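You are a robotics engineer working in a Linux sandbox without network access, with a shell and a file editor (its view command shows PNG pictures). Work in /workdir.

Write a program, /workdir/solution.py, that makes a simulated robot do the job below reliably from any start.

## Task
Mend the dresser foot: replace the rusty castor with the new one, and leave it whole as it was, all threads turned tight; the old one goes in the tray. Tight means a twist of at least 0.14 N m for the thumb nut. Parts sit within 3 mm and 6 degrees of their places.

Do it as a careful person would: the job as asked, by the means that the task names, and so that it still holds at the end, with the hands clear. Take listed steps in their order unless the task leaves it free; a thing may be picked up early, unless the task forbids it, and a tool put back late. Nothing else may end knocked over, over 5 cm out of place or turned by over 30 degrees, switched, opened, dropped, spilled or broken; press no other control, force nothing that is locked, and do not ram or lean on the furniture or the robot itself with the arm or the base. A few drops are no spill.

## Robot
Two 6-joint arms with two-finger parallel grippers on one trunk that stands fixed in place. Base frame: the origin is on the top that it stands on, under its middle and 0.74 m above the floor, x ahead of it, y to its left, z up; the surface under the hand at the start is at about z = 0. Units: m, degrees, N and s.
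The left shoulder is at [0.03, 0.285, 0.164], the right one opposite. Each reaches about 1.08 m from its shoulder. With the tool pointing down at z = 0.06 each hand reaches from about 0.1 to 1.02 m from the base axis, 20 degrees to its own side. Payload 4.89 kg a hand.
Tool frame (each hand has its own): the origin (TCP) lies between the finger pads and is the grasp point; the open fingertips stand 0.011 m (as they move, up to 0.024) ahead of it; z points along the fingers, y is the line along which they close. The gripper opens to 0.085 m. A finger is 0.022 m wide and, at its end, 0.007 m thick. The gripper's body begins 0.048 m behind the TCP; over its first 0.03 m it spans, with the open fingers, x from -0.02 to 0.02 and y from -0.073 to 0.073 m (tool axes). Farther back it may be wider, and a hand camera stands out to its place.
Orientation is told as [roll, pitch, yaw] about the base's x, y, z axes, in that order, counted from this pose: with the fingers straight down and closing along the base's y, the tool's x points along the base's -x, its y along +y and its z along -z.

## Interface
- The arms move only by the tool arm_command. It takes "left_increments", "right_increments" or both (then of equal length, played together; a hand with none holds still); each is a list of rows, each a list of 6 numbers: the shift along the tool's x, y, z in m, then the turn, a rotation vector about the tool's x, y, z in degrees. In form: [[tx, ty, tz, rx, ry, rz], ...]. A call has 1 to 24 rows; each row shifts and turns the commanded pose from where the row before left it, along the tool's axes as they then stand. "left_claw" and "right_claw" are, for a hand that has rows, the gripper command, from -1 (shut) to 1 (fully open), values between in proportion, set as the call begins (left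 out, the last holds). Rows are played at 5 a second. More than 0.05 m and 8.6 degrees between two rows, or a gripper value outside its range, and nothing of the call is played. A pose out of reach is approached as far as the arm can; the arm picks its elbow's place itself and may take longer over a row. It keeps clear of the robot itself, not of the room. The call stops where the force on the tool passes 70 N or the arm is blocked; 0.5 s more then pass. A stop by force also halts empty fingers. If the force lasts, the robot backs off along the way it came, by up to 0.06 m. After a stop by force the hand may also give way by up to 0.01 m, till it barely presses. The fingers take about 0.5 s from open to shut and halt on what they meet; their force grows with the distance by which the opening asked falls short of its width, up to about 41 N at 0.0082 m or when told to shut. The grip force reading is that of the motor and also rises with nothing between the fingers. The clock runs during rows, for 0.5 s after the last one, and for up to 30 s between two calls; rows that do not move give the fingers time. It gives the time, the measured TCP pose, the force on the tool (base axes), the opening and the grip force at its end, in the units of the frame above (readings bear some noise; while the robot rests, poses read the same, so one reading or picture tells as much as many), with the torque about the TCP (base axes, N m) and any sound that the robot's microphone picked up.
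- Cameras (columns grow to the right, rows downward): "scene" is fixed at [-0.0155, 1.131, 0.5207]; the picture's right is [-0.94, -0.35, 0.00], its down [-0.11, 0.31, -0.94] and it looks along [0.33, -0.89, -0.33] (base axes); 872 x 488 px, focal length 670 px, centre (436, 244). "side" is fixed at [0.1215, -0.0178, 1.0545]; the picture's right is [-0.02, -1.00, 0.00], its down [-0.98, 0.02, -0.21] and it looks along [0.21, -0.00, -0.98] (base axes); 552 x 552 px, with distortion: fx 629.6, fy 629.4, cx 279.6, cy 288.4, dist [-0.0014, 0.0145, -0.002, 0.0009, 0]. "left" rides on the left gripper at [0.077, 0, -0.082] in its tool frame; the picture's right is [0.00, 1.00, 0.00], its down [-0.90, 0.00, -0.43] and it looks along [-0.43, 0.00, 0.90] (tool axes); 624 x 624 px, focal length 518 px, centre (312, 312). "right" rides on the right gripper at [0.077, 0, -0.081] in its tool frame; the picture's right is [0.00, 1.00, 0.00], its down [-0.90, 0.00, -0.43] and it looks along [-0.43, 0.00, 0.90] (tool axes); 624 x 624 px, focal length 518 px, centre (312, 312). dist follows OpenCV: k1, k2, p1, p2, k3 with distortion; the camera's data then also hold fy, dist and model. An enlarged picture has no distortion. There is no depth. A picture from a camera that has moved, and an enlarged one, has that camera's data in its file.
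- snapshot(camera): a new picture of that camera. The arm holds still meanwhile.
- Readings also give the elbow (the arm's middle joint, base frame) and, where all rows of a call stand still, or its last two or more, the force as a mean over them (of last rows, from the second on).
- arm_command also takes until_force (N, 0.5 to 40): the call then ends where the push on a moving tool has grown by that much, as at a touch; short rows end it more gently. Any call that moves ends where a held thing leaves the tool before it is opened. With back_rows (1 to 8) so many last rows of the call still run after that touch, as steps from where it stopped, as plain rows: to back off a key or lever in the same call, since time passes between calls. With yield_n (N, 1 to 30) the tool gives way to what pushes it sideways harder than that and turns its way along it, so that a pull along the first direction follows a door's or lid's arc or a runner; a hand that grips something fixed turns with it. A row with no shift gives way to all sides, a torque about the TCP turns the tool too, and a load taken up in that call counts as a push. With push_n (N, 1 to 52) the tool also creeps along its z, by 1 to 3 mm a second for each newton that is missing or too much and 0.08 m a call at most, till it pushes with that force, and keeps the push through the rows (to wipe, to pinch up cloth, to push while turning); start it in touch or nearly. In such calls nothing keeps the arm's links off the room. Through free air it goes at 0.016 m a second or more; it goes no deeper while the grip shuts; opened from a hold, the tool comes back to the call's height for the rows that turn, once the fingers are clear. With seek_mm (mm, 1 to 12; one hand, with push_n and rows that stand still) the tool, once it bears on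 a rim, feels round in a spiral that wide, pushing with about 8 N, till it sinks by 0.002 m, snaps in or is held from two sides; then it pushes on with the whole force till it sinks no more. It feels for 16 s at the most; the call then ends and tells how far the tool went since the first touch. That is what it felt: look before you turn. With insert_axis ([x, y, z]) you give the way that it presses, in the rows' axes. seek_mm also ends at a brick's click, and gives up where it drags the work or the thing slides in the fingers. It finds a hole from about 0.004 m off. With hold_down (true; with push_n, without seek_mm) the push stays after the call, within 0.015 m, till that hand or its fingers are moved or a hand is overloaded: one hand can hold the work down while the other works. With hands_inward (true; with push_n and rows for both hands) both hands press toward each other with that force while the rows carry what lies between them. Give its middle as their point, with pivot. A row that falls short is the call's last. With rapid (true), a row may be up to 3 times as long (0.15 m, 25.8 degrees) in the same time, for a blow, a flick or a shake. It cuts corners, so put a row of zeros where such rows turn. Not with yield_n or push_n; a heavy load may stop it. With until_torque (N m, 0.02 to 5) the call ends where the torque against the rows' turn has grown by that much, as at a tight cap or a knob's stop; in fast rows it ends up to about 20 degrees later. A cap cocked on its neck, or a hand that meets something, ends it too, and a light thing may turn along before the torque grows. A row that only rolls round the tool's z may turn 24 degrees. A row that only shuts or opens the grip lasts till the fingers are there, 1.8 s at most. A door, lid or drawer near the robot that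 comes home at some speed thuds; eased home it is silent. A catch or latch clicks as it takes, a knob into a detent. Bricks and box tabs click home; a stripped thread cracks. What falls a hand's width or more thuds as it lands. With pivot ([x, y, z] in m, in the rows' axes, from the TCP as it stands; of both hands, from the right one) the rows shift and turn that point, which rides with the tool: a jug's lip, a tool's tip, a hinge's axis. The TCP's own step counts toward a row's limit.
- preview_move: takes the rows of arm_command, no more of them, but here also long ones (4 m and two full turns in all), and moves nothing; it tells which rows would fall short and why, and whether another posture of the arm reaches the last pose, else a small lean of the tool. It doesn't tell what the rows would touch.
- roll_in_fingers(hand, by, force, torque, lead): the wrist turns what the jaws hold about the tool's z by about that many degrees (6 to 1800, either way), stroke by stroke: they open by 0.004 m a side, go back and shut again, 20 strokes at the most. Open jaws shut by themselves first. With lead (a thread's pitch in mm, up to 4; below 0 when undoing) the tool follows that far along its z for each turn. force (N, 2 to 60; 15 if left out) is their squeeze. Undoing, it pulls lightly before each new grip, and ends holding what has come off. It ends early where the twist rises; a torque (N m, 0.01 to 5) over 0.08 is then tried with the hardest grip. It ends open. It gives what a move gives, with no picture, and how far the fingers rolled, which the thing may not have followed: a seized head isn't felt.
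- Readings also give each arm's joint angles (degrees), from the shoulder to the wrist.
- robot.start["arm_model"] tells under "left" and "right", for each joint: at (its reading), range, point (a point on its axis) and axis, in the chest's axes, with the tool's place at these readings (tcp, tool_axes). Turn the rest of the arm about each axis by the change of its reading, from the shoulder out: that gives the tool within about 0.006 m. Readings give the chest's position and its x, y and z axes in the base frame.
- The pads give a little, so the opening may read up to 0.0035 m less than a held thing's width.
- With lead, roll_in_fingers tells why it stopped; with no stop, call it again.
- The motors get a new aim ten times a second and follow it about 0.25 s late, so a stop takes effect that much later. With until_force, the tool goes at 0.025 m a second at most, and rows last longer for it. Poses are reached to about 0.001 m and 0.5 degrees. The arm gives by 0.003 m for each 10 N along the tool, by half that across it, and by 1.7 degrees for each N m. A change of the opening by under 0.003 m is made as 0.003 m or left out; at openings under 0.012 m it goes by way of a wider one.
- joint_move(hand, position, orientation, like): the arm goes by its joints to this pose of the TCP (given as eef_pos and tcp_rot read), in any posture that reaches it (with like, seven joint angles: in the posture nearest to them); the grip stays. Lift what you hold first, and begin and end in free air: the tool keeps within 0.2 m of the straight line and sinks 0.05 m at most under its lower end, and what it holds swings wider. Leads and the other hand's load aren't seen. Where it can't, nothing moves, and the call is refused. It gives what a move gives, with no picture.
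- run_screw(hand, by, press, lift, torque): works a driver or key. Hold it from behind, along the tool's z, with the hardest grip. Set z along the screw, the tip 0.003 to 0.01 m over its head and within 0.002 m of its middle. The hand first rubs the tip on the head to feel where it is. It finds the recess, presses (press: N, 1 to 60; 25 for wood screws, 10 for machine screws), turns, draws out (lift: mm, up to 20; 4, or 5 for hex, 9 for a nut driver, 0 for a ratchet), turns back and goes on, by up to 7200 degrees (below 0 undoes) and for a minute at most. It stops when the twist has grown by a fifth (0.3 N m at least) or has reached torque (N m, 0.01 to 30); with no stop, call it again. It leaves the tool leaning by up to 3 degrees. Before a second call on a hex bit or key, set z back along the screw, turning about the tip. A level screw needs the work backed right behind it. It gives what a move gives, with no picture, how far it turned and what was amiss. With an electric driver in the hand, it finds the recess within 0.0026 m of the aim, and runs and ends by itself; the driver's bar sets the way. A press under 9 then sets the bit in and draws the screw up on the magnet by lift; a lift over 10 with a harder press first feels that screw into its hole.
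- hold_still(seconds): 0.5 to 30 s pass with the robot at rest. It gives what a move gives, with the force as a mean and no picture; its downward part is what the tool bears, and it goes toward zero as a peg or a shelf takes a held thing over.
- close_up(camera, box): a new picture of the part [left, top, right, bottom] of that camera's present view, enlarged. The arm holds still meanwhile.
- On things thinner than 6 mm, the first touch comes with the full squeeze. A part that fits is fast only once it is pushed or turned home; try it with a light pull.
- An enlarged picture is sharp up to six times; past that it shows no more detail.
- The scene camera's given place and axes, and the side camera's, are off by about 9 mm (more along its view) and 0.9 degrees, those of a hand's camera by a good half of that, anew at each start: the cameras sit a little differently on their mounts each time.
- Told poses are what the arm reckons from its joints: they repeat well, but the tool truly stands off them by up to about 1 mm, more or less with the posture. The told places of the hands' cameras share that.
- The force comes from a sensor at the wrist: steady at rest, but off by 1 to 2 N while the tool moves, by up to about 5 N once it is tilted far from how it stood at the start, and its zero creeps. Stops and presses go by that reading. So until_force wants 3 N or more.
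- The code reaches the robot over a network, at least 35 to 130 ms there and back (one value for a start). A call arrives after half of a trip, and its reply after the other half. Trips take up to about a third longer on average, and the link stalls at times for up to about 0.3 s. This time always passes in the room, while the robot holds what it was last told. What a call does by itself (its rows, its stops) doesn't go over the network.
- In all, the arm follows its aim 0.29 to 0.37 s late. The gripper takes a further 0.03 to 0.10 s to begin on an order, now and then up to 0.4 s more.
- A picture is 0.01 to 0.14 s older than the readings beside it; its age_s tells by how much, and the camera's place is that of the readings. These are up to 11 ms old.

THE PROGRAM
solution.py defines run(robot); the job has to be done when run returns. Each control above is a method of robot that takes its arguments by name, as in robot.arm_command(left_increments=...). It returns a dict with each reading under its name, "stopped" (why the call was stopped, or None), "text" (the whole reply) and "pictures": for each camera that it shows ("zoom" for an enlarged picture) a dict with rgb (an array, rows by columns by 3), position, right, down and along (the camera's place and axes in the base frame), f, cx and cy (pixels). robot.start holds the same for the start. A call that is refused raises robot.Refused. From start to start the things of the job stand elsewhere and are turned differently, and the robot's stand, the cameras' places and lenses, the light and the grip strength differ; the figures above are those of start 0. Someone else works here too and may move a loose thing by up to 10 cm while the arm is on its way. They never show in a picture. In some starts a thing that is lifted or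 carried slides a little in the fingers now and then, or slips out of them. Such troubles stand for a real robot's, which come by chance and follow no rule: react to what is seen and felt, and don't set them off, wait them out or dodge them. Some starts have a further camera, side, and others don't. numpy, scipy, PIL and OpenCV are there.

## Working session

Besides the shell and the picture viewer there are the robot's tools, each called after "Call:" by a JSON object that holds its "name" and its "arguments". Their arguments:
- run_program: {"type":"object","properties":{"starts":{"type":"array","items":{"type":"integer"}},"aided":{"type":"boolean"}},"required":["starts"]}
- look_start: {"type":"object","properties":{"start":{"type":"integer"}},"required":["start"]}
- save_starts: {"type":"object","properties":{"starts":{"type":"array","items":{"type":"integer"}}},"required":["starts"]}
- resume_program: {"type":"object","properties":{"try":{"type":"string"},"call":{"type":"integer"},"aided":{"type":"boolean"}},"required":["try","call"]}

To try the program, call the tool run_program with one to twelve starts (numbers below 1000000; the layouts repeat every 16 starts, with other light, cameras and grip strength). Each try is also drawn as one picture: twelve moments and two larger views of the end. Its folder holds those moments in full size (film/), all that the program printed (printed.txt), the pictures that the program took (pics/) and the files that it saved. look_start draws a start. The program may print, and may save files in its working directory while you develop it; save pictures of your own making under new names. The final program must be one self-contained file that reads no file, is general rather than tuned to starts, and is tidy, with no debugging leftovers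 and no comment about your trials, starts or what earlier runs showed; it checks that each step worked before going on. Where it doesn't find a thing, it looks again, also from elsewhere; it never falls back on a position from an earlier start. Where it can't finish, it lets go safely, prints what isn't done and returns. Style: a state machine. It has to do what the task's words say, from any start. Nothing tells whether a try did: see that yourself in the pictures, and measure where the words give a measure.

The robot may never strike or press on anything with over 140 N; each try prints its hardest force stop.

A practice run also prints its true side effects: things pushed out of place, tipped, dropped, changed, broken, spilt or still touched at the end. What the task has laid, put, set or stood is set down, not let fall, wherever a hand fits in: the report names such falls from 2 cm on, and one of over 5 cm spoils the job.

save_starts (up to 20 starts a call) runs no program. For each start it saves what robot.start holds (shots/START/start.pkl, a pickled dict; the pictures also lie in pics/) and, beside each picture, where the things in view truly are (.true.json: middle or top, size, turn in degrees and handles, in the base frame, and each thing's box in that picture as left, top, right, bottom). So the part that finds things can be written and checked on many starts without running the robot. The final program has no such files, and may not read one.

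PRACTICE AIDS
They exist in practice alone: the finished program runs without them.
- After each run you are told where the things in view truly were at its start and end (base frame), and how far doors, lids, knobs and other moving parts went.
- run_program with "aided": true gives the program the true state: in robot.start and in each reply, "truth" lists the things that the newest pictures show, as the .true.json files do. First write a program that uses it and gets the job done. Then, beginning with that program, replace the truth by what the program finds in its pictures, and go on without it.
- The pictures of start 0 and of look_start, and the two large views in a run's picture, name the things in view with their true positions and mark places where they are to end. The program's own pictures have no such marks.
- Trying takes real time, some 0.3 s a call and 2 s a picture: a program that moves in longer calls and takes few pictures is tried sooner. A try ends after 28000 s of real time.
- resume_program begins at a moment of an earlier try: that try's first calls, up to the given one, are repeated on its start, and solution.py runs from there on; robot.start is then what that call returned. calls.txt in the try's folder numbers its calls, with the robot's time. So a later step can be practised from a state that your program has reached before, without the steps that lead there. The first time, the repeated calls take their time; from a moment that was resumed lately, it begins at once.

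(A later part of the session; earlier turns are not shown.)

Call:
{"name": "run_program", "arguments": {"starts": [32,33,34,35,36,37,38,39,40,41,42,43], "aided": true}}

```text
start 32: the program ran to its end; ended at 1093 s after 577 calls; force stops 0; side effects: none; picture: runs/022_start32/film.png
truly, at the start (base frame, m): dresser foot middle [0.359, 0.004, 0.04], turned -68.0 degrees; new castor middle [0.213, -0.276, 0.014], turned -32.0 degrees; thumb nut middle [0.392, 0.008, 0.06], turned -68.0 degrees; thumb nut middle [0.296, 0.022, 0.06], turned -68.0 degrees; thumb nut middle [0.332, -0.068, 0.06], turned -68.0 degrees; rusty castor middle [0.353, -0.008, 0.054], turned -68.0 degrees; scrap tray top [0.274, 0.241, 0.013], turned -88.0 degrees; dresser foot leaflet middle [0.652, -0.135, 0.133], turned -87.0 degrees; rusty castor wheel middle [0.331, -0.017, 0.09], turned to -0.0 degrees (shut 0.0, open 360.0); rusty castor fork middle [0.339, -0.013, 0.067], turned to 0.0 degrees (shut 0.0, open 360.0); castor work board middle [0.337, -0.002, 0.005], turned -88.0 degrees; new castor wheel middle [0.2, -0.296, 0.05], turned to 0.0 degrees (shut 0.0, open 360.0); tray middle [0.274, 0.241, 0.023], turned -88.0 degrees; new castor fork middle [0.205, -0.288, 0.027], turned to -0.0 degrees (shut 0.0, open 360.0)
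truly, at the end (base frame, m): dresser foot middle [0.356, 0.006, 0.04], turned -69.0 degrees; new castor middle [0.35, -0.005, 0.054], turned -69.0 degrees; thumb nut middle [0.389, 0.01, 0.06], turned -62.0 degrees; thumb nut middle [0.293, 0.024, 0.06], turned 21.0 degrees; thumb nut middle [0.329, -0.066, 0.06], turned -66.0 degrees; rusty castor middle [0.291, 0.247, 0.018], turned -68.0 degrees; scrap tray top [0.275, 0.24, 0.013], turned -88.0 degrees; rusty castor wheel middle [0.269, 0.238, 0.054], turned to -2.4 degrees (shut 0.0, open 360.0); rusty castor fork middle [0.278, 0.241, 0.031], turned to 0.5 degrees (shut 0.0, open 360.0); tray middle [0.275, 0.24, 0.023], turned -88.0 degrees; new castor wheel middle [0.328, -0.014, 0.09], turned to 0.3 degrees (shut 0.0, open 360.0); new castor fork middle [0.336, -0.01, 0.067], turned to 2.1 degrees (shut 0.0, open 360.0); castor work board middle [0.337, -0.003, 0.005], turned -88.0 degrees
truly, parts that move: rusty castor wheel turns from 0 (shut) to 360 (open) degrees: -0 at the start, -2.4 to -0 on the way, -2.4 at the end; rusty castor fork turns from 0 (shut) to 360 (open) degrees: 0 at the start, 0 to 0.5 on the way, 0.5 at the end; new castor wheel turns from 0 (shut) to 360 (open) degrees: 0 at the start, 0 to 0.7 on the way, 0.3 at the end; new castor fork turns from 0 (shut) to 360 (open) degrees: -0 at the start, -0 to 2.1 on the way, 2.1 at the end
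Done: the new castor is on, its nuts are tight and the old one is in the tray.

start 33: the program ran to its end; ended at 1257 s after 692 calls; force stops 0; side effects: none; picture: runs/022_start33/film.png
truly, at the start (base frame, m): dresser foot middle [0.355, -0.047, 0.04], turned -83.0 degrees; new castor middle [0.266, -0.349, 0.014], turned 94.0 degrees; thumb nut middle [0.388, -0.052, 0.06], turned -83.0 degrees; thumb nut middle [0.299, -0.014, 0.06], turned -83.0 degrees; thumb nut middle [0.311, -0.11, 0.06], turned -83.0 degrees; rusty castor middle [0.347, -0.057, 0.054], turned -83.0 degrees; scrap tray top [0.259, 0.209, 0.013], turned -86.0 degrees; dresser foot leaflet middle [0.656, -0.059, 0.133], turned -87.0 degrees; rusty castor wheel middle [0.323, -0.06, 0.09], turned to -0.0 degrees (shut 0.0, open 360.0); rusty castor fork middle [0.332, -0.059, 0.067], turned to 0.0 degrees (shut 0.0, open 360.0); castor work board middle [0.332, -0.031, 0.005], turned -86.0 degrees; tray middle [0.259, 0.209, 0.023], turned -86.0 degrees; new castor wheel middle [0.29, -0.347, 0.05], turned to -0.0 degrees (shut 0.0, open 360.0); new castor fork middle [0.281, -0.348, 0.027], turned to -0.0 degrees (shut 0.0, open 360.0)
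truly, at the end (base frame, m): dresser foot middle [0.348, -0.033, 0.04], turned -85.0 degrees; new castor middle [0.339, -0.042, 0.054], turned -86.0 degrees; thumb nut middle [0.38, -0.039, 0.06], turned -14.0 degrees; thumb nut middle [0.293, 0.002, 0.06], turned 42.0 degrees; thumb nut middle [0.3, -0.094, 0.06], turned -71.0 degrees; rusty castor middle [0.282, 0.212, 0.018], turned -82.0 degrees; scrap tray top [0.26, 0.209, 0.013], turned -86.0 degrees; rusty castor wheel middle [0.258, 0.208, 0.054], turned to -5.9 degrees (shut 0.0, open 360.0); rusty castor fork middle [0.267, 0.21, 0.031], turned to 5.7 degrees (shut 0.0, open 360.0); tray middle [0.26, 0.209, 0.023], turned -86.0 degrees; new castor wheel middle [0.315, -0.044, 0.09], turned to 0.8 degrees (shut 0.0, open 360.0); new castor fork middle [0.324, -0.043, 0.067], turned to -0.7 degrees (shut 0.0, open 360.0); castor work board middle [0.333, -0.032, 0.005], turned -86.0 degrees
truly, parts that move: rusty castor wheel turns from 0 (shut) to 360 (open) degrees: -0 at the start, -5.9 to -0 on the way, -5.9 at the end; rusty castor fork turns from 0 (shut) to 360 (open) degrees: 0 at the start, -2.5 to 7.8 on the way, 5.7 at the end; new castor wheel turns from 0 (shut) to 360 (open) degrees: -0 at the start, -0 to 1.8 on the way, 0.8 at the end; new castor fork turns from 0 (shut) to 360 (open) degrees: -0 at the start, -3.5 to 0.3 on the way, -0.7 at the end
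Trouble in put_in_tray: the castor catches on its way.
Trouble in put_in_tray: there is nothing between the fingers.
Trouble in put_in_tray: the load does not come all the way down.
Trouble in start_nut: the thread does not take the nut.
Done: the new castor is on, its nuts are tight and the old one is in the tray.

start 34: the program ran to its end; ended at 1172 s after 640 calls; force stops 0; side effects: none; picture: runs/022_start34/film.png
truly, at the start (base frame, m): dresser foot middle [0.341, -0.002, 0.04], turned -88.0 degrees; new castor middle [0.196, -0.285, 0.014], turned 107.0 degrees; thumb nut middle [0.373, -0.009, 0.06], turned -88.0 degrees; thumb nut middle [0.288, 0.036, 0.06], turned -88.0 degrees; thumb nut middle [0.291, -0.061, 0.06], turned -88.0 degrees; rusty castor middle [0.331, -0.011, 0.054], turned -88.0 degrees; scrap tray top [0.286, 0.234, 0.013], turned -91.0 degrees; dresser foot leaflet middle [0.628, 0.033, 0.133], turned -90.0 degrees; tray middle [0.286, 0.234, 0.023], turned -91.0 degrees; rusty castor wheel middle [0.307, -0.012, 0.09], turned to -0.0 degrees (shut 0.0, open 360.0); rusty castor fork middle [0.316, -0.012, 0.067], turned to 0.0 degrees (shut 0.0, open 360.0); castor work board middle [0.339, -0.012, 0.005], turned -91.0 degrees
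truly, at the end (base frame, m): dresser foot middle [0.335, 0.006, 0.04], turned -90.0 degrees; new castor middle [0.325, -0.003, 0.054], turned -90.0 degrees; thumb nut middle [0.367, -0.003, 0.06], turned -77.0 degrees; thumb nut middle [0.283, 0.045, 0.06], turned 13.0 degrees; thumb nut middle [0.283, -0.052, 0.06], turned -94.0 degrees; rusty castor middle [0.297, 0.23, 0.018], turned -106.0 degrees; scrap tray top [0.287, 0.233, 0.013], turned -91.0 degrees; rusty castor wheel middle [0.274, 0.234, 0.054], turned to 2.5 degrees (shut 0.0, open 360.0); rusty castor fork middle [0.283, 0.234, 0.031], turned to 12.5 degrees (shut 0.0, open 360.0); tray middle [0.287, 0.233, 0.023], turned -91.0 degrees; new castor wheel middle [0.301, -0.002, 0.09], turned to 2.6 degrees (shut 0.0, open 360.0); new castor fork middle [0.31, -0.003, 0.067], turned to -4.4 degrees (shut 0.0, open 360.0); castor work board middle [0.339, -0.012, 0.005], turned -91.0 degrees; dresser foot leaflet middle [0.628, 0.033, 0.133], turned -90.0 degrees
truly, parts that move: rusty castor wheel turns from 0 (shut) to 360 (open) degrees: -0 at the start, -0 to 5.9 on the way, 2.5 at the end; rusty castor fork turns from 0 (shut) to 360 (open) degrees: 0 at the start, -1.3 to 17 on the way, 12.5 at the end; new castor wheel turns from 0 (shut) to 360 (open) degrees: -0 at the start, -0.1 to 2.7 on the way, 2.6 at the end; new castor fork turns from 0 (shut) to 360 (open) degrees: 0 at the start, -4.4 to 0 on the way, -4.4 at the end
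Trouble in put_in_tray: the castor catches on its way.
Done: the new castor is on, its nuts are tight and the old one is in the tray.

start 35: the program ran to its end; ended at 1110 s after 657 calls; force stops 0; side effects: none; picture: runs/022_start35/film.png
truly, at the start (base frame, m): dresser foot middle [0.375, -0.1, 0.04], turned -81.0 degrees; new castor middle [0.179, -0.302, 0.014], turned 105.0 degrees; thumb nut middle [0.408, -0.104, 0.06], turned -81.0 degrees; thumb nut middle [0.318, -0.069, 0.06], turned -81.0 degrees; thumb nut middle [0.332, -0.165, 0.06], turned -81.0 degrees; rusty castor middle [0.366, -0.111, 0.054], turned -81.0 degrees; scrap tray top [0.267, 0.15, 0.013], turned -88.0 degrees; rusty castor wheel middle [0.343, -0.114, 0.09], turned to -0.0 degrees (shut 0.0, open 360.0); dresser foot leaflet middle [0.651, -0.081, 0.133], turned -87.0 degrees; rusty castor fork middle [0.352, -0.113, 0.067], turned to 0.0 degrees (shut 0.0, open 360.0); tray middle [0.267, 0.15, 0.023], turned -88.0 degrees; new castor wheel middle [0.202, -0.296, 0.05], turned to -0.0 degrees (shut 0.0, open 360.0); castor work board middle [0.332, -0.093, 0.005], turned -88.0 degrees; new castor fork middle [0.193, -0.298, 0.027], turned to -0.0 degrees (shut 0.0, open 360.0)
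truly, at the end (base frame, m): dresser foot middle [0.369, -0.099, 0.04], turned -81.0 degrees; new castor middle [0.361, -0.109, 0.054], turned -81.0 degrees; thumb nut middle [0.402, -0.103, 0.06], turned -13.0 degrees; thumb nut middle [0.312, -0.068, 0.06], turned 3.0 degrees; thumb nut middle [0.327, -0.164, 0.06], turned -79.0 degrees; rusty castor middle [0.282, 0.156, 0.018], turned -81.0 degrees; scrap tray top [0.267, 0.149, 0.013], turned -88.0 degrees; rusty castor wheel middle [0.258, 0.152, 0.054], turned to -6.5 degrees (shut 0.0, open 360.0); rusty castor fork middle [0.267, 0.154, 0.031], turned to 0.9 degrees (shut 0.0, open 360.0); tray middle [0.267, 0.149, 0.023], turned -88.0 degrees; new castor wheel middle [0.337, -0.113, 0.09], turned to -2.2 degrees (shut 0.0, open 360.0); new castor fork middle [0.346, -0.111, 0.067], turned to 2.1 degrees (shut 0.0, open 360.0); castor work board middle [0.332, -0.093, 0.005], turned -88.0 degrees
truly, parts that move: rusty castor wheel turns from 0 (shut) to 360 (open) degrees: -0 at the start, -6.5 to 0.1 on the way, -6.5 at the end; rusty castor fork turns from 0 (shut) to 360 (open) degrees: 0 at the start, 0 to 0.9 on the way, 0.9 at the end; new castor wheel turns from 0 (shut) to 360 (open) degrees: -0 at the start, -2.2 to -0 on the way, -2.2 at the end; new castor fork turns from 0 (shut) to 360 (open) degrees: -0 at the start, -3 to 3.6 on the way, 2.1 at the end
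Trouble in seat_castor: the plate of the held castor is not seen.
Trouble in set_castor_down: a place is out of reach.
Trouble in start_nut: the thread does not take the nut.
Done: the new castor is on, its nuts are tight and the old one is in the tray.

start 36: the program ran to its end; ended at 1045 s after 590 calls; force stops 0; side effects: none; picture: runs/022_start36/film.png
truly, at the start (base frame, m): dresser foot middle [0.405, 0.126, 0.04], turned -80.0 degrees; new castor middle [0.231, -0.137, 0.014], turned -82.0 degrees; thumb nut middle [0.438, 0.122, 0.06], turned -80.0 degrees; thumb nut middle [0.347, 0.155, 0.06], turned -80.0 degrees; thumb nut middle [0.364, 0.06, 0.06], turned -80.0 degrees; rusty castor middle [0.396, 0.115, 0.054], turned -80.0 degrees; scrap tray top [0.269, 0.361, 0.013], turned -85.0 degrees; dresser foot leaflet middle [0.67, 0.083, 0.133], turned -90.0 degrees; rusty castor wheel middle [0.373, 0.111, 0.09], turned to -0.0 degrees (shut 0.0, open 360.0); rusty castor fork middle [0.382, 0.112, 0.067], turned to 0.0 degrees (shut 0.0, open 360.0); tray middle [0.269, 0.361, 0.023], turned -85.0 degrees; castor work board middle [0.345, 0.122, 0.005], turned -85.0 degrees
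truly, at the end (base frame, m): dresser foot middle [0.399, 0.124, 0.04], turned -80.0 degrees; new castor middle [0.391, 0.114, 0.054], turned -79.0 degrees; thumb nut middle [0.432, 0.121, 0.06], turned -7.0 degrees; thumb nut middle [0.341, 0.154, 0.06], turned 10.0 degrees; thumb nut middle [0.358, 0.059, 0.06], turned -66.0 degrees; rusty castor middle [0.283, 0.369, 0.018], turned -80.0 degrees; scrap tray top [0.269, 0.361, 0.013], turned -85.0 degrees; rusty castor wheel middle [0.259, 0.364, 0.054], turned to -0.1 degrees (shut 0.0, open 360.0); rusty castor fork middle [0.268, 0.366, 0.031], turned to 1.9 degrees (shut 0.0, open 360.0); tray middle [0.269, 0.361, 0.023], turned -85.0 degrees; new castor wheel middle [0.367, 0.109, 0.09], turned to -2.6 degrees (shut 0.0, open 360.0); new castor fork middle [0.376, 0.111, 0.067], turned to 1.2 degrees (shut 0.0, open 360.0); castor work board middle [0.345, 0.122, 0.005], turned -85.0 degrees
truly, parts that move: rusty castor wheel turns from 0 (shut) to 360 (open) degrees: -0 at the start, -0.1 to 0.1 on the way, -0.1 at the end; rusty castor fork turns from 0 (shut) to 360 (open) degrees: 0 at the start, 0 to 2 on the way, 1.9 at the end; new castor wheel turns from 0 (shut) to 360 (open) degrees: 0 at the start, -2.8 to 0 on the way, -2.6 at the end; new castor fork turns from 0 (shut) to 360 (open) degrees: -0 at the start, -0 to 2.2 on the way, 1.2 at the end
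Done: the new castor is on, its nuts are tight and the old one is in the tray.

start 37: the program ran to its end; ended at 1172 s after 730 calls; force stops 0; side effects: none; picture: runs/022_start37/film.png
truly, at the start (base frame, m): dresser foot middle [0.35, 0.027, 0.04], turned -86.0 degrees; new castor middle [0.209, -0.25, 0.014], turned 170.0 degrees; thumb nut middle [0.383, 0.02, 0.06], turned -86.0 degrees; thumb nut middle [0.295, 0.063, 0.06], turned -86.0 degrees; thumb nut middle [0.302, -0.034, 0.06], turned -86.0 degrees; rusty castor middle [0.341, 0.018, 0.054], turned -86.0 degrees; scrap tray top [0.28, 0.264, 0.013], turned -90.0 degrees; dresser foot leaflet middle [0.662, 0.003, 0.133], turned -91.0 degrees; rusty castor wheel middle [0.317, 0.016, 0.09], turned to -0.0 degrees (shut 0.0, open 360.0); rusty castor fork middle [0.326, 0.016, 0.067], turned to 0.0 degrees (shut 0.0, open 360.0); tray middle [0.28, 0.264, 0.023], turned -90.0 degrees; castor work board middle [0.334, 0.018, 0.005], turned -90.0 degrees
truly, at the end (base frame, m): dresser foot middle [0.345, 0.024, 0.04], turned -87.0 degrees; new castor middle [0.337, 0.015, 0.054], turned -87.0 degrees; thumb nut middle [0.378, 0.016, 0.06], turned -131.0 degrees; thumb nut middle [0.292, 0.061, 0.06], turned 2.0 degrees; thumb nut middle [0.296, -0.036, 0.06], turned -178.0 degrees; rusty castor middle [0.296, 0.263, 0.018], turned -85.0 degrees; scrap tray top [0.28, 0.263, 0.013], turned -90.0 degrees; new castor wheel middle [0.313, 0.014, 0.09], turned to -0.8 degrees (shut 0.0, open 360.0); new castor fork middle [0.322, 0.014, 0.067], turned to 0.8 degrees (shut 0.0, open 360.0); castor work board middle [0.335, 0.018, 0.005], turned -90.0 degrees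; rusty castor wheel middle [0.272, 0.262, 0.054], turned to -3.8 degrees (shut 0.0, open 360.0); rusty castor fork middle [0.281, 0.262, 0.031], turned to -2.7 degrees (shut 0.0, open 360.0); tray middle [0.28, 0.263, 0.023], turned -90.0 degrees; dresser foot leaflet middle [0.662, 0.003, 0.133], turned -91.0 degrees
truly, parts that move: rusty castor wheel turns from 0 (shut) to 360 (open) degrees: -0 at the start, -3.8 to -0 on the way, -3.8 at the end; rusty castor fork turns from 0 (shut) to 360 (open) degrees: 0 at the start, -2.9 to 0 on the way, -2.7 at the end; new castor wheel turns from 0 (shut) to 360 (open) degrees: -0 at the start, -0.9 to 0.1 on the way, -0.8 at the end; new castor fork turns from 0 (shut) to 360 (open) degrees: 0 at the start, -1.8 to 0.8 on the way, 0.8 at the end
Trouble in start_nut: the thread does not take the nut.
Trouble in start_nut: the thread does not take the nut.
Trouble in inspect: the three nuts cannot be seen.
Trouble in inspect: the three nuts cannot be seen.
Trouble in inspect: the three nuts cannot be seen.
Trouble in inspect: the three nuts cannot be seen.
Trouble in inspect: the three nuts cannot be seen.
Trouble in inspect: the three nuts cannot be seen.
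Not done: the last check.

start 38: the program ran to its end; ended at 1078 s after 569 calls; force stops 0; side effects: none; picture: runs/022_start38/film.png
truly, at the start (base frame, m): dresser foot middle [0.324, -0.046, 0.04], turned -74.0 degrees; new castor middle [0.263, -0.314, 0.014], turned -68.0 degrees; thumb nut middle [0.357, -0.046, 0.06], turned -74.0 degrees; thumb nut middle [0.263, -0.023, 0.06], turned -74.0 degrees; thumb nut middle [0.29, -0.116, 0.06], turned -74.0 degrees; rusty castor middle [0.317, -0.058, 0.054], turned -74.0 degrees; scrap tray top [0.26, 0.203, 0.013], turned -88.0 degrees; dresser foot leaflet middle [0.659, -0.118, 0.133], turned -91.0 degrees; rusty castor wheel middle [0.294, -0.064, 0.09], turned to -0.0 degrees (shut 0.0, open 360.0); rusty castor fork middle [0.303, -0.062, 0.067], turned to 0.0 degrees (shut 0.0, open 360.0); tray middle [0.26, 0.203, 0.023], turned -88.0 degrees; new castor wheel middle [0.241, -0.323, 0.05], turned to -0.0 degrees (shut 0.0, open 360.0); castor work board middle [0.326, -0.04, 0.005], turned -88.0 degrees; new castor fork middle [0.249, -0.319, 0.027], turned to -0.0 degrees (shut 0.0, open 360.0)
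truly, at the end (base frame, m): dresser foot middle [0.322, -0.046, 0.04], turned -73.0 degrees; new castor middle [0.315, -0.057, 0.054], turned -73.0 degrees; thumb nut middle [0.355, -0.046, 0.06], turned -65.0 degrees; thumb nut middle [0.261, -0.023, 0.06], turned 14.0 degrees; thumb nut middle [0.289, -0.116, 0.06], turned -57.0 degrees; rusty castor middle [0.276, 0.206, 0.018], turned -73.0 degrees; scrap tray top [0.261, 0.202, 0.013], turned -88.0 degrees; rusty castor wheel middle [0.254, 0.199, 0.054], turned to 0.2 degrees (shut 0.0, open 360.0); rusty castor fork middle [0.262, 0.201, 0.031], turned to -0.0 degrees (shut 0.0, open 360.0); tray middle [0.261, 0.202, 0.023], turned -88.0 degrees; new castor wheel middle [0.293, -0.064, 0.09], turned to 0.1 degrees (shut 0.0, open 360.0); new castor fork middle [0.301, -0.062, 0.067], turned to 0.7 degrees (shut 0.0, open 360.0); castor work board middle [0.326, -0.041, 0.005], turned -88.0 degrees
truly, parts that move: rusty castor wheel turns from 0 (shut) to 360 (open) degrees: -0 at the start, -0 to 0.3 on the way, 0.2 at the end; rusty castor fork turns from 0 (shut) to 360 (open) degrees: 0 at the start, 0 to 0.1 on the way, -0 at the end; new castor wheel turns from 0 (shut) to 360 (open) degrees: -0 at the start, -0 to 0.1 on the way, 0.1 at the end; new castor fork turns from 0 (shut) to 360 (open) degrees: -0 at the start, -0 to 0.8 on the way, 0.7 at the end
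Done: the new castor is on, its nuts are tight and the old one is in the tray.

start 39: the program ran to its end; ended at 1031 s after 590 calls; force stops 0; side effects: none; picture: runs/022_start39/film.png
truly, at the start (base frame, m): dresser foot middle [0.339, 0.004, 0.04], turned -83.0 degrees; new castor middle [0.19, -0.235, 0.014], turned 106.0 degrees; thumb nut middle [0.372, -0.001, 0.06], turned -83.0 degrees; thumb nut middle [0.283, 0.037, 0.06], turned -83.0 degrees; thumb nut middle [0.294, -0.059, 0.06], turned -83.0 degrees; rusty castor middle [0.33, -0.006, 0.054], turned -83.0 degrees; scrap tray top [0.275, 0.243, 0.013], turned -90.0 degrees; dresser foot leaflet middle [0.619, -0.033, 0.133], turned -90.0 degrees
truly, at the end (base frame, m): dresser foot middle [0.335, 0.009, 0.04], turned -84.0 degrees; new castor middle [0.326, -0.001, 0.054], turned -84.0 degrees; thumb nut middle [0.367, 0.003, 0.06], turned -58.0 degrees; thumb nut middle [0.279, 0.043, 0.06], turned 9.0 degrees; thumb nut middle [0.289, -0.054, 0.06], turned -86.0 degrees; rusty castor middle [0.291, 0.242, 0.018], turned -83.0 degrees; scrap tray top [0.276, 0.243, 0.013], turned -90.0 degrees; rusty castor wheel middle [0.268, 0.239, 0.054], turned to 1.1 degrees (shut 0.0, open 360.0); rusty castor fork middle [0.277, 0.24, 0.031], turned to 1.0 degrees (shut 0.0, open 360.0); tray middle [0.276, 0.243, 0.023], turned -90.0 degrees; new castor wheel middle [0.302, -0.003, 0.09], turned to 1.5 degrees (shut 0.0, open 360.0); new castor fork middle [0.311, -0.002, 0.067], turned to -3.6 degrees (shut 0.0, open 360.0); castor work board middle [0.332, -0.002, 0.005], turned -90.0 degrees
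truly, parts that move: rusty castor wheel turns from 0 (shut) to 360 (open) degrees: -0 at the start, -0 to 1.1 on the way, 1.1 at the end; rusty castor fork turns from 0 (shut) to 360 (open) degrees: 0 at the start, -0.4 to 1 on the way, 1 at the end; new castor wheel turns from 0 (shut) to 360 (open) degrees: -0 at the start, -0 to 1.7 on the way, 1.5 at the end; new castor fork turns from 0 (shut) to 360 (open) degrees: -0 at the start, -4.1 to -0 on the way, -3.6 at the end
Done: the new castor is on, its nuts are tight and the old one is in the tray.

start 40: the program ran to its end; ended at 1138 s after 608 calls; force stops 0; side effects: none; picture: runs/022_start40/film.png
truly, at the start (base frame, m): dresser foot middle [0.396, -0.021, 0.04], turned -96.0 degrees; new castor middle [0.219, -0.249, 0.014], turned 61.0 degrees; thumb nut middle [0.427, -0.033, 0.06], turned -96.0 degrees; thumb nut middle [0.349, 0.024, 0.06], turned -96.0 degrees; thumb nut middle [0.338, -0.072, 0.06], turned -96.0 degrees; rusty castor middle [0.385, -0.029, 0.054], turned -96.0 degrees; scrap tray top [0.292, 0.229, 0.013], turned -90.0 degrees; dresser foot leaflet middle [0.638, 0.043, 0.133], turned -89.0 degrees; rusty castor wheel middle [0.361, -0.026, 0.09], turned to -0.0 degrees (shut 0.0, open 360.0); rusty castor fork middle [0.37, -0.027, 0.067], turned to 0.0 degrees (shut 0.0, open 360.0); tray middle [0.292, 0.229, 0.023], turned -90.0 degrees; castor work board middle [0.346, -0.016, 0.005], turned -90.0 degrees
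truly, at the end (base frame, m): dresser foot middle [0.393, -0.02, 0.04], turned -96.0 degrees; new castor middle [0.382, -0.028, 0.054], turned -96.0 degrees; thumb nut middle [0.424, -0.033, 0.06], turned -21.0 degrees; thumb nut middle [0.345, 0.025, 0.06], turned -10.0 degrees; thumb nut middle [0.335, -0.072, 0.06], turned -87.0 degrees; rusty castor middle [0.307, 0.221, 0.018], turned -96.0 degrees; scrap tray top [0.293, 0.228, 0.013], turned -90.0 degrees; rusty castor wheel middle [0.283, 0.224, 0.054], turned to -1.6 degrees (shut 0.0, open 360.0); rusty castor fork middle [0.292, 0.223, 0.031], turned to 0.1 degrees (shut 0.0, open 360.0); tray middle [0.293, 0.228, 0.023], turned -90.0 degrees; new castor wheel middle [0.358, -0.025, 0.09], turned to -4.3 degrees (shut 0.0, open 360.0); new castor fork middle [0.367, -0.026, 0.067], turned to -2.2 degrees (shut 0.0, open 360.0); castor work board middle [0.347, -0.017, 0.005], turned -90.0 degrees; dresser foot leaflet middle [0.638, 0.043, 0.133], turned -89.0 degrees
truly, parts that move: rusty castor wheel turns from 0 (shut) to 360 (open) degrees: -0 at the start, -1.6 to -0 on the way, -1.6 at the end; rusty castor fork turns from 0 (shut) to 360 (open) degrees: 0 at the start, -0.1 to 0.1 on the way, 0.1 at the end; new castor wheel turns from 0 (shut) to 360 (open) degrees: -0 at the start, -4.4 to -0 on the way, -4.3 at the end; new castor fork turns from 0 (shut) to 360 (open) degrees: 0 at the start, -3.3 to 0 on the way, -2.2 at the end
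Trouble in take_new_castor: there is nothing between the fingers.
Done: the new castor is on, its nuts are tight and the old one is in the tray.

start 41: the program ran to its end; ended at 1082 s after 570 calls; force stops 0; side effects: none; picture: runs/022_start41/film.png
truly, at the start (base frame, m): dresser foot middle [0.31, 0.047, 0.04], turned -100.0 degrees; new castor middle [0.208, -0.206, 0.014], turned 139.0 degrees; thumb nut middle [0.34, 0.032, 0.06], turned -100.0 degrees; thumb nut middle [0.265, 0.095, 0.06], turned -100.0 degrees; thumb nut middle [0.249, -0.001, 0.06], turned -100.0 degrees; rusty castor middle [0.298, 0.04, 0.054], turned -100.0 degrees; scrap tray top [0.313, 0.303, 0.013], turned -92.0 degrees; dresser foot leaflet middle [0.659, 0.031, 0.133], turned -90.0 degrees; rusty castor wheel middle [0.275, 0.044, 0.09], turned to -0.0 degrees (shut 0.0, open 360.0); rusty castor fork middle [0.284, 0.042, 0.067], turned to 0.0 degrees (shut 0.0, open 360.0); castor work board middle [0.359, 0.057, 0.005], turned -92.0 degrees; tray middle [0.313, 0.303, 0.023], turned -92.0 degrees; new castor wheel middle [0.223, -0.188, 0.05], turned to 0.0 degrees (shut 0.0, open 360.0); new castor fork middle [0.217, -0.195, 0.027], turned to 0.0 degrees (shut 0.0, open 360.0)
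truly, at the end (base frame, m): dresser foot middle [0.308, 0.046, 0.04], turned -100.0 degrees; new castor middle [0.297, 0.038, 0.054], turned -100.0 degrees; thumb nut middle [0.338, 0.031, 0.06], turned -85.0 degrees; thumb nut middle [0.264, 0.093, 0.06], turned -14.0 degrees; thumb nut middle [0.247, -0.002, 0.06], turned -92.0 degrees; rusty castor middle [0.326, 0.297, 0.018], turned -100.0 degrees; scrap tray top [0.313, 0.303, 0.013], turned -92.0 degrees; rusty castor wheel middle [0.302, 0.302, 0.054], turned to -1.7 degrees (shut 0.0, open 360.0); rusty castor fork middle [0.311, 0.3, 0.031], turned to -0.6 degrees (shut 0.0, open 360.0); tray middle [0.313, 0.303, 0.023], turned -92.0 degrees; new castor wheel middle [0.274, 0.043, 0.09], turned to 1.2 degrees (shut 0.0, open 360.0); new castor fork middle [0.283, 0.041, 0.067], turned to -6.0 degrees (shut 0.0, open 360.0); castor work board middle [0.36, 0.056, 0.005], turned -92.0 degrees
truly, parts that move: rusty castor wheel turns from 0 (shut) to 360 (open) degrees: -0 at the start, -1.7 to -0 on the way, -1.7 at the end; rusty castor fork turns from 0 (shut) to 360 (open) degrees: 0 at the start, -0.7 to 0 on the way, -0.6 at the end; new castor wheel turns from 0 (shut) to 360 (open) degrees: 0 at the start, 0 to 1.3 on the way, 1.2 at the end; new castor fork turns from 0 (shut) to 360 (open) degrees: 0 at the start, -6 to 0 on the way, -6 at the end
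Done: the new castor is on, its nuts are tight and the old one is in the tray.

start 42: the program ran to its end; ended at 1081 s after 602 calls; force stops 0; side effects: none; picture: runs/022_start42/film.png
truly, at the start (base frame, m): dresser foot middle [0.278, -0.001, 0.04], turned -84.0 degrees; new castor middle [0.203, -0.272, 0.014], turned 107.0 degrees; thumb nut middle [0.31, -0.007, 0.06], turned -84.0 degrees; thumb nut middle [0.222, 0.032, 0.06], turned -84.0 degrees; thumb nut middle [0.232, -0.064, 0.06], turned -84.0 degrees; rusty castor middle [0.269, -0.011, 0.054], turned -84.0 degrees; scrap tray top [0.271, 0.248, 0.013], turned -90.0 degrees; dresser foot leaflet middle [0.612, -0.065, 0.133], turned -90.0 degrees; rusty castor wheel middle [0.245, -0.014, 0.09], turned to -0.0 degrees (shut 0.0, open 360.0)
truly, at the end (base frame, m): dresser foot middle [0.273, 0.0, 0.04], turned -84.0 degrees; new castor middle [0.264, -0.009, 0.054], turned -84.0 degrees; thumb nut middle [0.306, -0.005, 0.06], turned -21.0 degrees; thumb nut middle [0.218, 0.034, 0.06], turned 1.0 degrees; thumb nut middle [0.228, -0.062, 0.06], turned -106.0 degrees; rusty castor middle [0.282, 0.246, 0.018], turned -83.0 degrees; scrap tray top [0.271, 0.247, 0.013], turned -90.0 degrees; rusty castor wheel middle [0.258, 0.243, 0.054], turned to 3.2 degrees (shut 0.0, open 360.0); rusty castor fork middle [0.267, 0.245, 0.031], turned to 1.3 degrees (shut 0.0, open 360.0); tray middle [0.271, 0.247, 0.023], turned -90.0 degrees; new castor wheel middle [0.241, -0.01, 0.09], turned to 0.0 degrees (shut 0.0, open 360.0); new castor fork middle [0.25, -0.011, 0.067], turned to -10.7 degrees (shut 0.0, open 360.0); castor work board middle [0.326,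 0.002, 0.005], turned -90.0 degrees
truly, parts that move: rusty castor wheel turns from 0 (shut) to 360 (open) degrees: -0 at the start, -0 to 3.2 on the way, 3.2 at the end; rusty castor fork turns from 0 (shut) to 360 (open) degrees: 0 at the start, -2.3 to 1.3 on the way, 1.3 at the end; new castor wheel turns from 0 (shut) to 360 (open) degrees: 0 at the start, -0.1 to 0.4 on the way, 0 at the end; new castor fork turns from 0 (shut) to 360 (open) degrees: 0 at the start, -11.3 to 0 on the way, -10.7 at the end
Trouble in bring_to_foot: the castor catches on its way.
Done: the new castor is on, its nuts are tight and the old one is in the tray.

start 43: the program ran to its end; ended at 1054 s after 593 calls; force stops 0; side effects: none; picture: runs/022_start43/film.png
truly, at the start (base frame, m): dresser foot middle [0.314, 0.075, 0.04], turned -101.0 degrees; new castor middle [0.199, -0.195, 0.014], turned 119.0 degrees; thumb nut middle [0.344, 0.061, 0.06], turned -101.0 degrees; thumb nut middle [0.271, 0.124, 0.06], turned -101.0 degrees; thumb nut middle [0.253, 0.029, 0.06], turned -101.0 degrees; rusty castor middle [0.303, 0.068, 0.054], turned -101.0 degrees; scrap tray top [0.254, 0.332, 0.013], turned -91.0 degrees; dresser foot leaflet middle [0.637, 0.189, 0.133], turned -89.0 degrees; tray middle [0.254, 0.332, 0.023], turned -91.0 degrees
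truly, at the end (base frame, m): dresser foot middle [0.316, 0.076, 0.04], turned -101.0 degrees; new castor middle [0.305, 0.069, 0.054], turned -101.0 degrees; thumb nut middle [0.346, 0.061, 0.06], turned -81.0 degrees; thumb nut middle [0.273, 0.125, 0.06], turned -13.0 degrees; thumb nut middle [0.254, 0.03, 0.06], turned -125.0 degrees; rusty castor middle [0.271, 0.332, 0.018], turned -100.0 degrees; scrap tray top [0.254, 0.332, 0.013], turned -91.0 degrees; rusty castor wheel middle [0.247, 0.337, 0.054], turned to -2.8 degrees (shut 0.0, open 360.0); rusty castor fork middle [0.256, 0.335, 0.031], turned to -1.7 degrees (shut 0.0, open 360.0); tray middle [0.254, 0.332, 0.023], turned -91.0 degrees; new castor wheel middle [0.282, 0.075, 0.09], turned to -0.2 degrees (shut 0.0, open 360.0); new castor fork middle [0.291, 0.072, 0.067], turned to -4.3 degrees (shut 0.0, open 360.0); castor work board middle [0.305, 0.086, 0.005], turned -91.0 degrees; dresser foot leaflet middle [0.637, 0.189, 0.133], turned -89.0 degrees
truly, parts that move: rusty castor wheel turns from 0 (shut) to 360 (open) degrees: -0 at the start, -2.8 to -0 on the way, -2.8 at the end; rusty castor fork turns from 0 (shut) to 360 (open) degrees: 0 at the start, -1.7 to 0 on the way, -1.7 at the end; new castor wheel turns from 0 (shut) to 360 (open) degrees: -0 at the start, -0.2 to 0.5 on the way, -0.2 at the end; new castor fork turns from 0 (shut) to 360 (open) degrees: 0 at the start, -5 to 0 on the way, -4.3 at the end
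Done: the new castor is on, its nuts are tight and the old one is in the tray.
```

```bash
cd /workdir; cat dev/dg.py | head -40; grep -n "TROUBLE" runs/022_start*/log.txt | cut -c1-150; grep -n "STATE inspect" runs/022_start37/log.txt | head -1
```

```text
# digest: dg.py log [from#] [to#] [-c calls] [-t truth]
import sys,re,ast
a=[x for x in sys.argv[1:] if not x.startswith('-')]; fl=[x for x in sys.argv[1:] if x.startswith('-')]
lo=int(a[1]) if len(a)>1 else 0; hi=int(a[2]) if len(a)>2 else 10**9
n=0; last={}; out=[]
for l in open(a[0]):
    l=l.rstrip('\n')
    if l.startswith('#'):
        n=int(l[1:].split()[0])
        if '-c' in fl and lo<=n<=hi and 'snapshot' not in l and 'preview' not in l:
            l=re.sub(r"\(left hand\)|left_|; the commanded.*|stopped in |[\[\]{}',]","",l); out.append(l[:170])
        continue
    if 'TRUTH' in l:
        t=ast.literal_eval(l.split('TRUTH')[1].strip()); ch=[]
        for e in t:
            if 'fork' in e[0]: key=e[0]; v=(round(e[2]/4),)
            else: key=e[0]; v=tuple(round(x/0.004) for x in e[1])+(round((e[2] or 0)/4) if e[0]!='nut' else 0,round((e[3] or 0)/3))
            if v not in last.setdefault(key,[]): ch.append(f"{e[0]} {e[1] if 'fork' not in e[0] else ''} {e[2]}"+(f" tilt{e[3]}" if e[3] else ''))
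        last={k:[] for k in last if k in [e[0] for e in t]}|{k:v for k,v in last.items() if k not in [e[0] for e in t]}
        for e in t:
            last.setdefault(e[0],[]).append((round(e[2]/4),) if 'fork' in e[0] else tuple(round(x/0.004) for x in e[1])+(round((e[2] or 0)/4) if e[0]!='nut' else 0,round((e[3] or 0)/3)))
        if ch and '-t' in fl and lo<=n<=hi: out.append(f'   T#{n} '+'; '.join(ch))
        continue
    if lo<=n<=hi:
        if '-s' in fl and not l.startswith(('TROUBLE',)): continue
        l=re.sub(r'(\d\.\d{4})\d+',r'\1',l); l=re.sub(r' +',' ',l).replace('[ ','[').replace('array','')
        out.append((f'@{n} ' if l.startswith(('STATE','TROUBLE')) else '  ')+l[:170])
print('\n'.join(out))
runs/022_start33/log.txt:334:TROUBLE put_in_tray the castor catches on its way
runs/022_start33/log.txt:392:TROUBLE put_in_tray there is nothing between the fingers
runs/022_start33/log.txt:459:TROUBLE put_in_tray the load does not come all the way down
runs/022_start33/log.txt:607:TROUBLE start_nut the thread does not take the nut
runs/022_start34/log.txt:329:TROUBLE put_in_tray the castor catches on its way
runs/022_start35/log.txt:428:TROUBLE seat_castor the plate of the held castor is not seen
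runs/022_start35/log.txt:432:TROUBLE set_castor_down a place is out of reach
runs/022_start35/log.txt:560:TROUBLE start_nut the thread does not take the nut
runs/022_start37/log.txt:577:TROUBLE start_nut the thread does not take the nut
runs/022_start37/log.txt:633:TROUBLE start_nut the thread does not take the nut
runs/022_start37/log.txt:904:TROUBLE inspect the three nuts cannot be seen
runs/022_start37/log.txt:937:TROUBLE inspect the three nuts cannot be seen
runs/022_start37/log.txt:970:TROUBLE inspect the three nuts cannot be seen
runs/022_start37/log.txt:1003:TROUBLE inspect the three nuts cannot be seen
runs/022_start37/log.txt:1036:TROUBLE inspect the three nuts cannot be seen
runs/022_start37/log.txt:1069:TROUBLE inspect the three nuts cannot be seen
runs/022_start40/log.txt:399:TROUBLE take_new_castor there is nothing between the fingers
runs/022_start42/log.txt:399:TROUBLE bring_to_foot the castor catches on its way
883:STATE inspect
```

View /workdir/runs/022_start37/film.png

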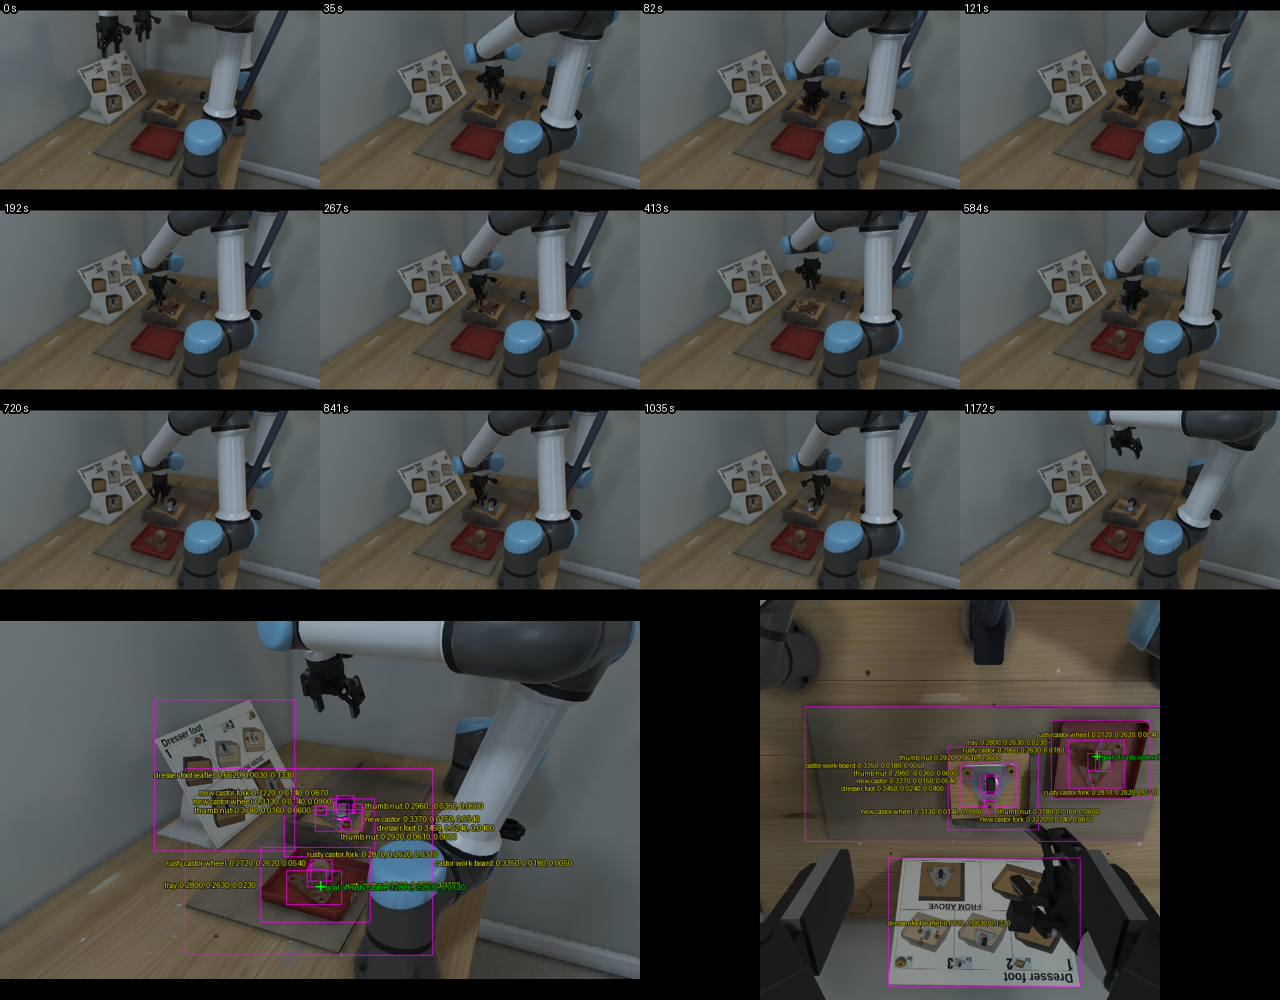

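```bash
cd /workdir; python3 dev/dg.py runs/022_start37/log.txt 330 690 -t | cut -c1-200
```

```text
@378 STATE tighten_nut
  SECTOR -120.0 -24.0
  TWIST 0.23
   T#385 nut [0.296, 0.06, 0.06] 4.0
  HOME 1.9 0.88 0.5
@385 STATE choose
  WOOD 0.84 [0.0016 -0.001 0. ] 3.6
  PLATE 0.83 0.92 [0.0003 0.0006 -0.0012] [-0.4361 0.7458 -0.4141]
  FORK -1.5 0.75
  FOOT [0.326 0.0128 0.049 ] 3.2
@389 STATE take_nut
  SECTOR -56.0 64.0
  WAY 3.0 10.0 10.0
  NUT [2.1248 2.1574 0. ]
   T#401 nut [0.381, 0.016, 0.078] -64.0
  NUT HELD [-0.0294 -0.0505 0. ]
  TOUCH -0.1
@405 STATE start_nut
  SECTOR -56.0 64.0
  PULL free -1.35 0.0
@410 TROUBLE start_nut the thread does not take the nut
@410 STATE recover
@410 STATE lay_nut
  SECTOR -56.0 64.0
  WAY 3.0 10.0 10.0
  TOUCH 1.4
@415 STATE choose
   T#419 nut [0.395, -0.033, 0.057] -110.0
  WOOD 0.85 [-0.0023 -0.0007 0. ] 2.9
  PLATE 0.84 0.92 [0.0007 0.0008 -0.0008] [-0.1193 1.0278 -0.1162]
  FORK -1.5 0.77
  FOOT [0.3245 0.0129 0.049 ] 2.8
  AXIS 0.63 0.58
  COLLAR 0.0 0.96
@419 STATE take_nut
  SECTOR -58.0 62.0
  WAY 1.0 10.0 10.0
  NUT [2.4004 1.4853 0. ]
   T#431 nut [0.381, 0.016, 0.078] -66.0
  NUT HELD [0.1098 0.4863 0. ]
  TOUCH 1.3
@435 STATE start_nut
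  SECTOR -58.0 62.0
  PULL free -0.89 0.0
@441 TROUBLE start_nut the thread does not take the nut
@441 STATE recover
@441 STATE lay_nut
  SECTOR -58.0 62.0
  WAY 1.0 10.0 10.0
  TOUCH 1.4
@446 STATE choose
   T#450 nut [0.394, -0.033, 0.057] -112.0
  WOOD 0.85 [-0.0019 -0.0009 0. ] 2.8
  PLATE 0.85 0.92 [0.0008 0.0006 -0.0012] [0.3391 1.3128 -0.0243]
  FORK -1.5 0.75
  FOOT [0.3234 0.0126 0.049 ] 2.8
  AXIS 0.62 0.57
  COLLAR 0.01 0.97
@450 STATE take_nut
  SECTOR -58.0 62.0
  WAY 1.0 10.0 10.0
  NUT [2.6177 1.0459 0. ]
   T#461 nut [0.379, 0.014, 0.078] -66.0 tilt1
  NUT HELD [0.371 0.0916 0. ]
  TOUCH -0.1
@463 STATE start_nut
  SECTOR -58.0 62.0
  PULL held -5.25 0.0 0.0
@469 STATE do_up_nut
  SECTOR -58.0 62.0
   T#473 dresser foot [0.346, 0.023, 0.04] -87.0; new castor [0.337, 0.013, 0.054] -87.0; nut [0.378, 0.015, 0.067] -156.0; nut [0.292, 0.059, 0.06] 3.0; nut [0.345, -0.048, 0.057] -140.0
  NUT [-0.6022 0.3912 0. ]
@524 STATE tighten_nut
  SECTOR -58.0 62.0
  TWIST 0.23
   T#535 new castor [0.337, 0.014, 0.054] -87.0; nut [0.378, 0.016, 0.06] -130.0
  HOME 1.8 0.87 0.3
@535 STATE choose
  WOOD 0.83 [-0.0031 -0.0007 0. ] 2.8
  PLATE 0.79 0.85 [0.0009 0.0008 -0.0004] [-0.0481 -0.1657 -0.1092]
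  FORK 0.0 0.7
  FOOT [0.3212 0.0126 0.049 ] 2.7
@539 STATE take_nut
  SECTOR -150.0 -54.0
  WAY -99.0 10.0 10.0
  NUT [2.8408 0.734 0. ]
   T#551 nut [0.295, -0.035, 0.079] -98.0
  NUT HELD [0.6534 -0.5758 0. ]
  TOUCH -0.9
@553 STATE start_nut
  SECTOR -150.0 -54.0
  PULL held -5.99 0.0 0.0
@560 STATE do_up_nut
  SECTOR -150.0 -54.0
   T#564 nut [0.291, 0.062, 0.06] 2.0; nut [0.296, -0.035, 0.067] 172.0
  NUT [0.9954 0.6768 0. ]
@613 STATE tighten_nut
  SECTOR -150.0 -54.0
  TWIST 0.25
   T#621 nut [0.292, 0.061, 0.06] 2.0; nut [0.296, -0.036, 0.06] -178.0
  HOME 1.1 0.87 0.2
@621 STATE choose
  WOOD 0.85 [-0.0005 0.0002 0. ] 1.8
  PLATE 0.7 0.74 [0.0011 0.0003 -0.0003] [0.0915 -0.3603 0.0567]
  FORK -1.5 0.72
  FOOT [0.3218 0.0132 0.049 ] 1.9
@625 STATE inspect
@640 TROUBLE inspect the three nuts cannot be seen
@640 STATE recover
@640 STATE let_go
@640 STATE choose
  WOOD 0.88 [-0.0012 -0.0002 0. ] 1.9
  PLATE 0.72 0.75 [0.0011 0.0003 -0.0002] [0.0052 -0.3777 0.1007]
  FORK 0.0 0.77
  FOOT [0.3217 0.0133 0.049 ] 2.0
@643 STATE inspect
@658 TROUBLE inspect the three nuts cannot be seen
@658 STATE recover
@658 STATE let_go
@658 STATE choose
  WOOD 0.85 [-0.0011 -0.0005 0. ] 1.9
  PLATE 0.71 0.76 [0.0011 0.0002 -0.0002] [0.2079 -0.3782 -0.0006]
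  FORK -1.5 0.76
  FOOT [0.3217 0.0131 0.049 ] 1.9
@661 STATE inspect
@676 TROUBLE inspect the three nuts cannot be seen
@676 STATE recover
@676 STATE let_go
@676 STATE choose
  WOOD 0.85 [-0.001 0.0001 0. ] 1.9
  PLATE 0.72 0.74 [0.0012 0.0003 -0.0006] [0.3848 0.229 0.0265]
  FORK -1.5 0.71
  FOOT [0.3219 0.0135 0.049 ] 1.9
@679 STATE inspect
```

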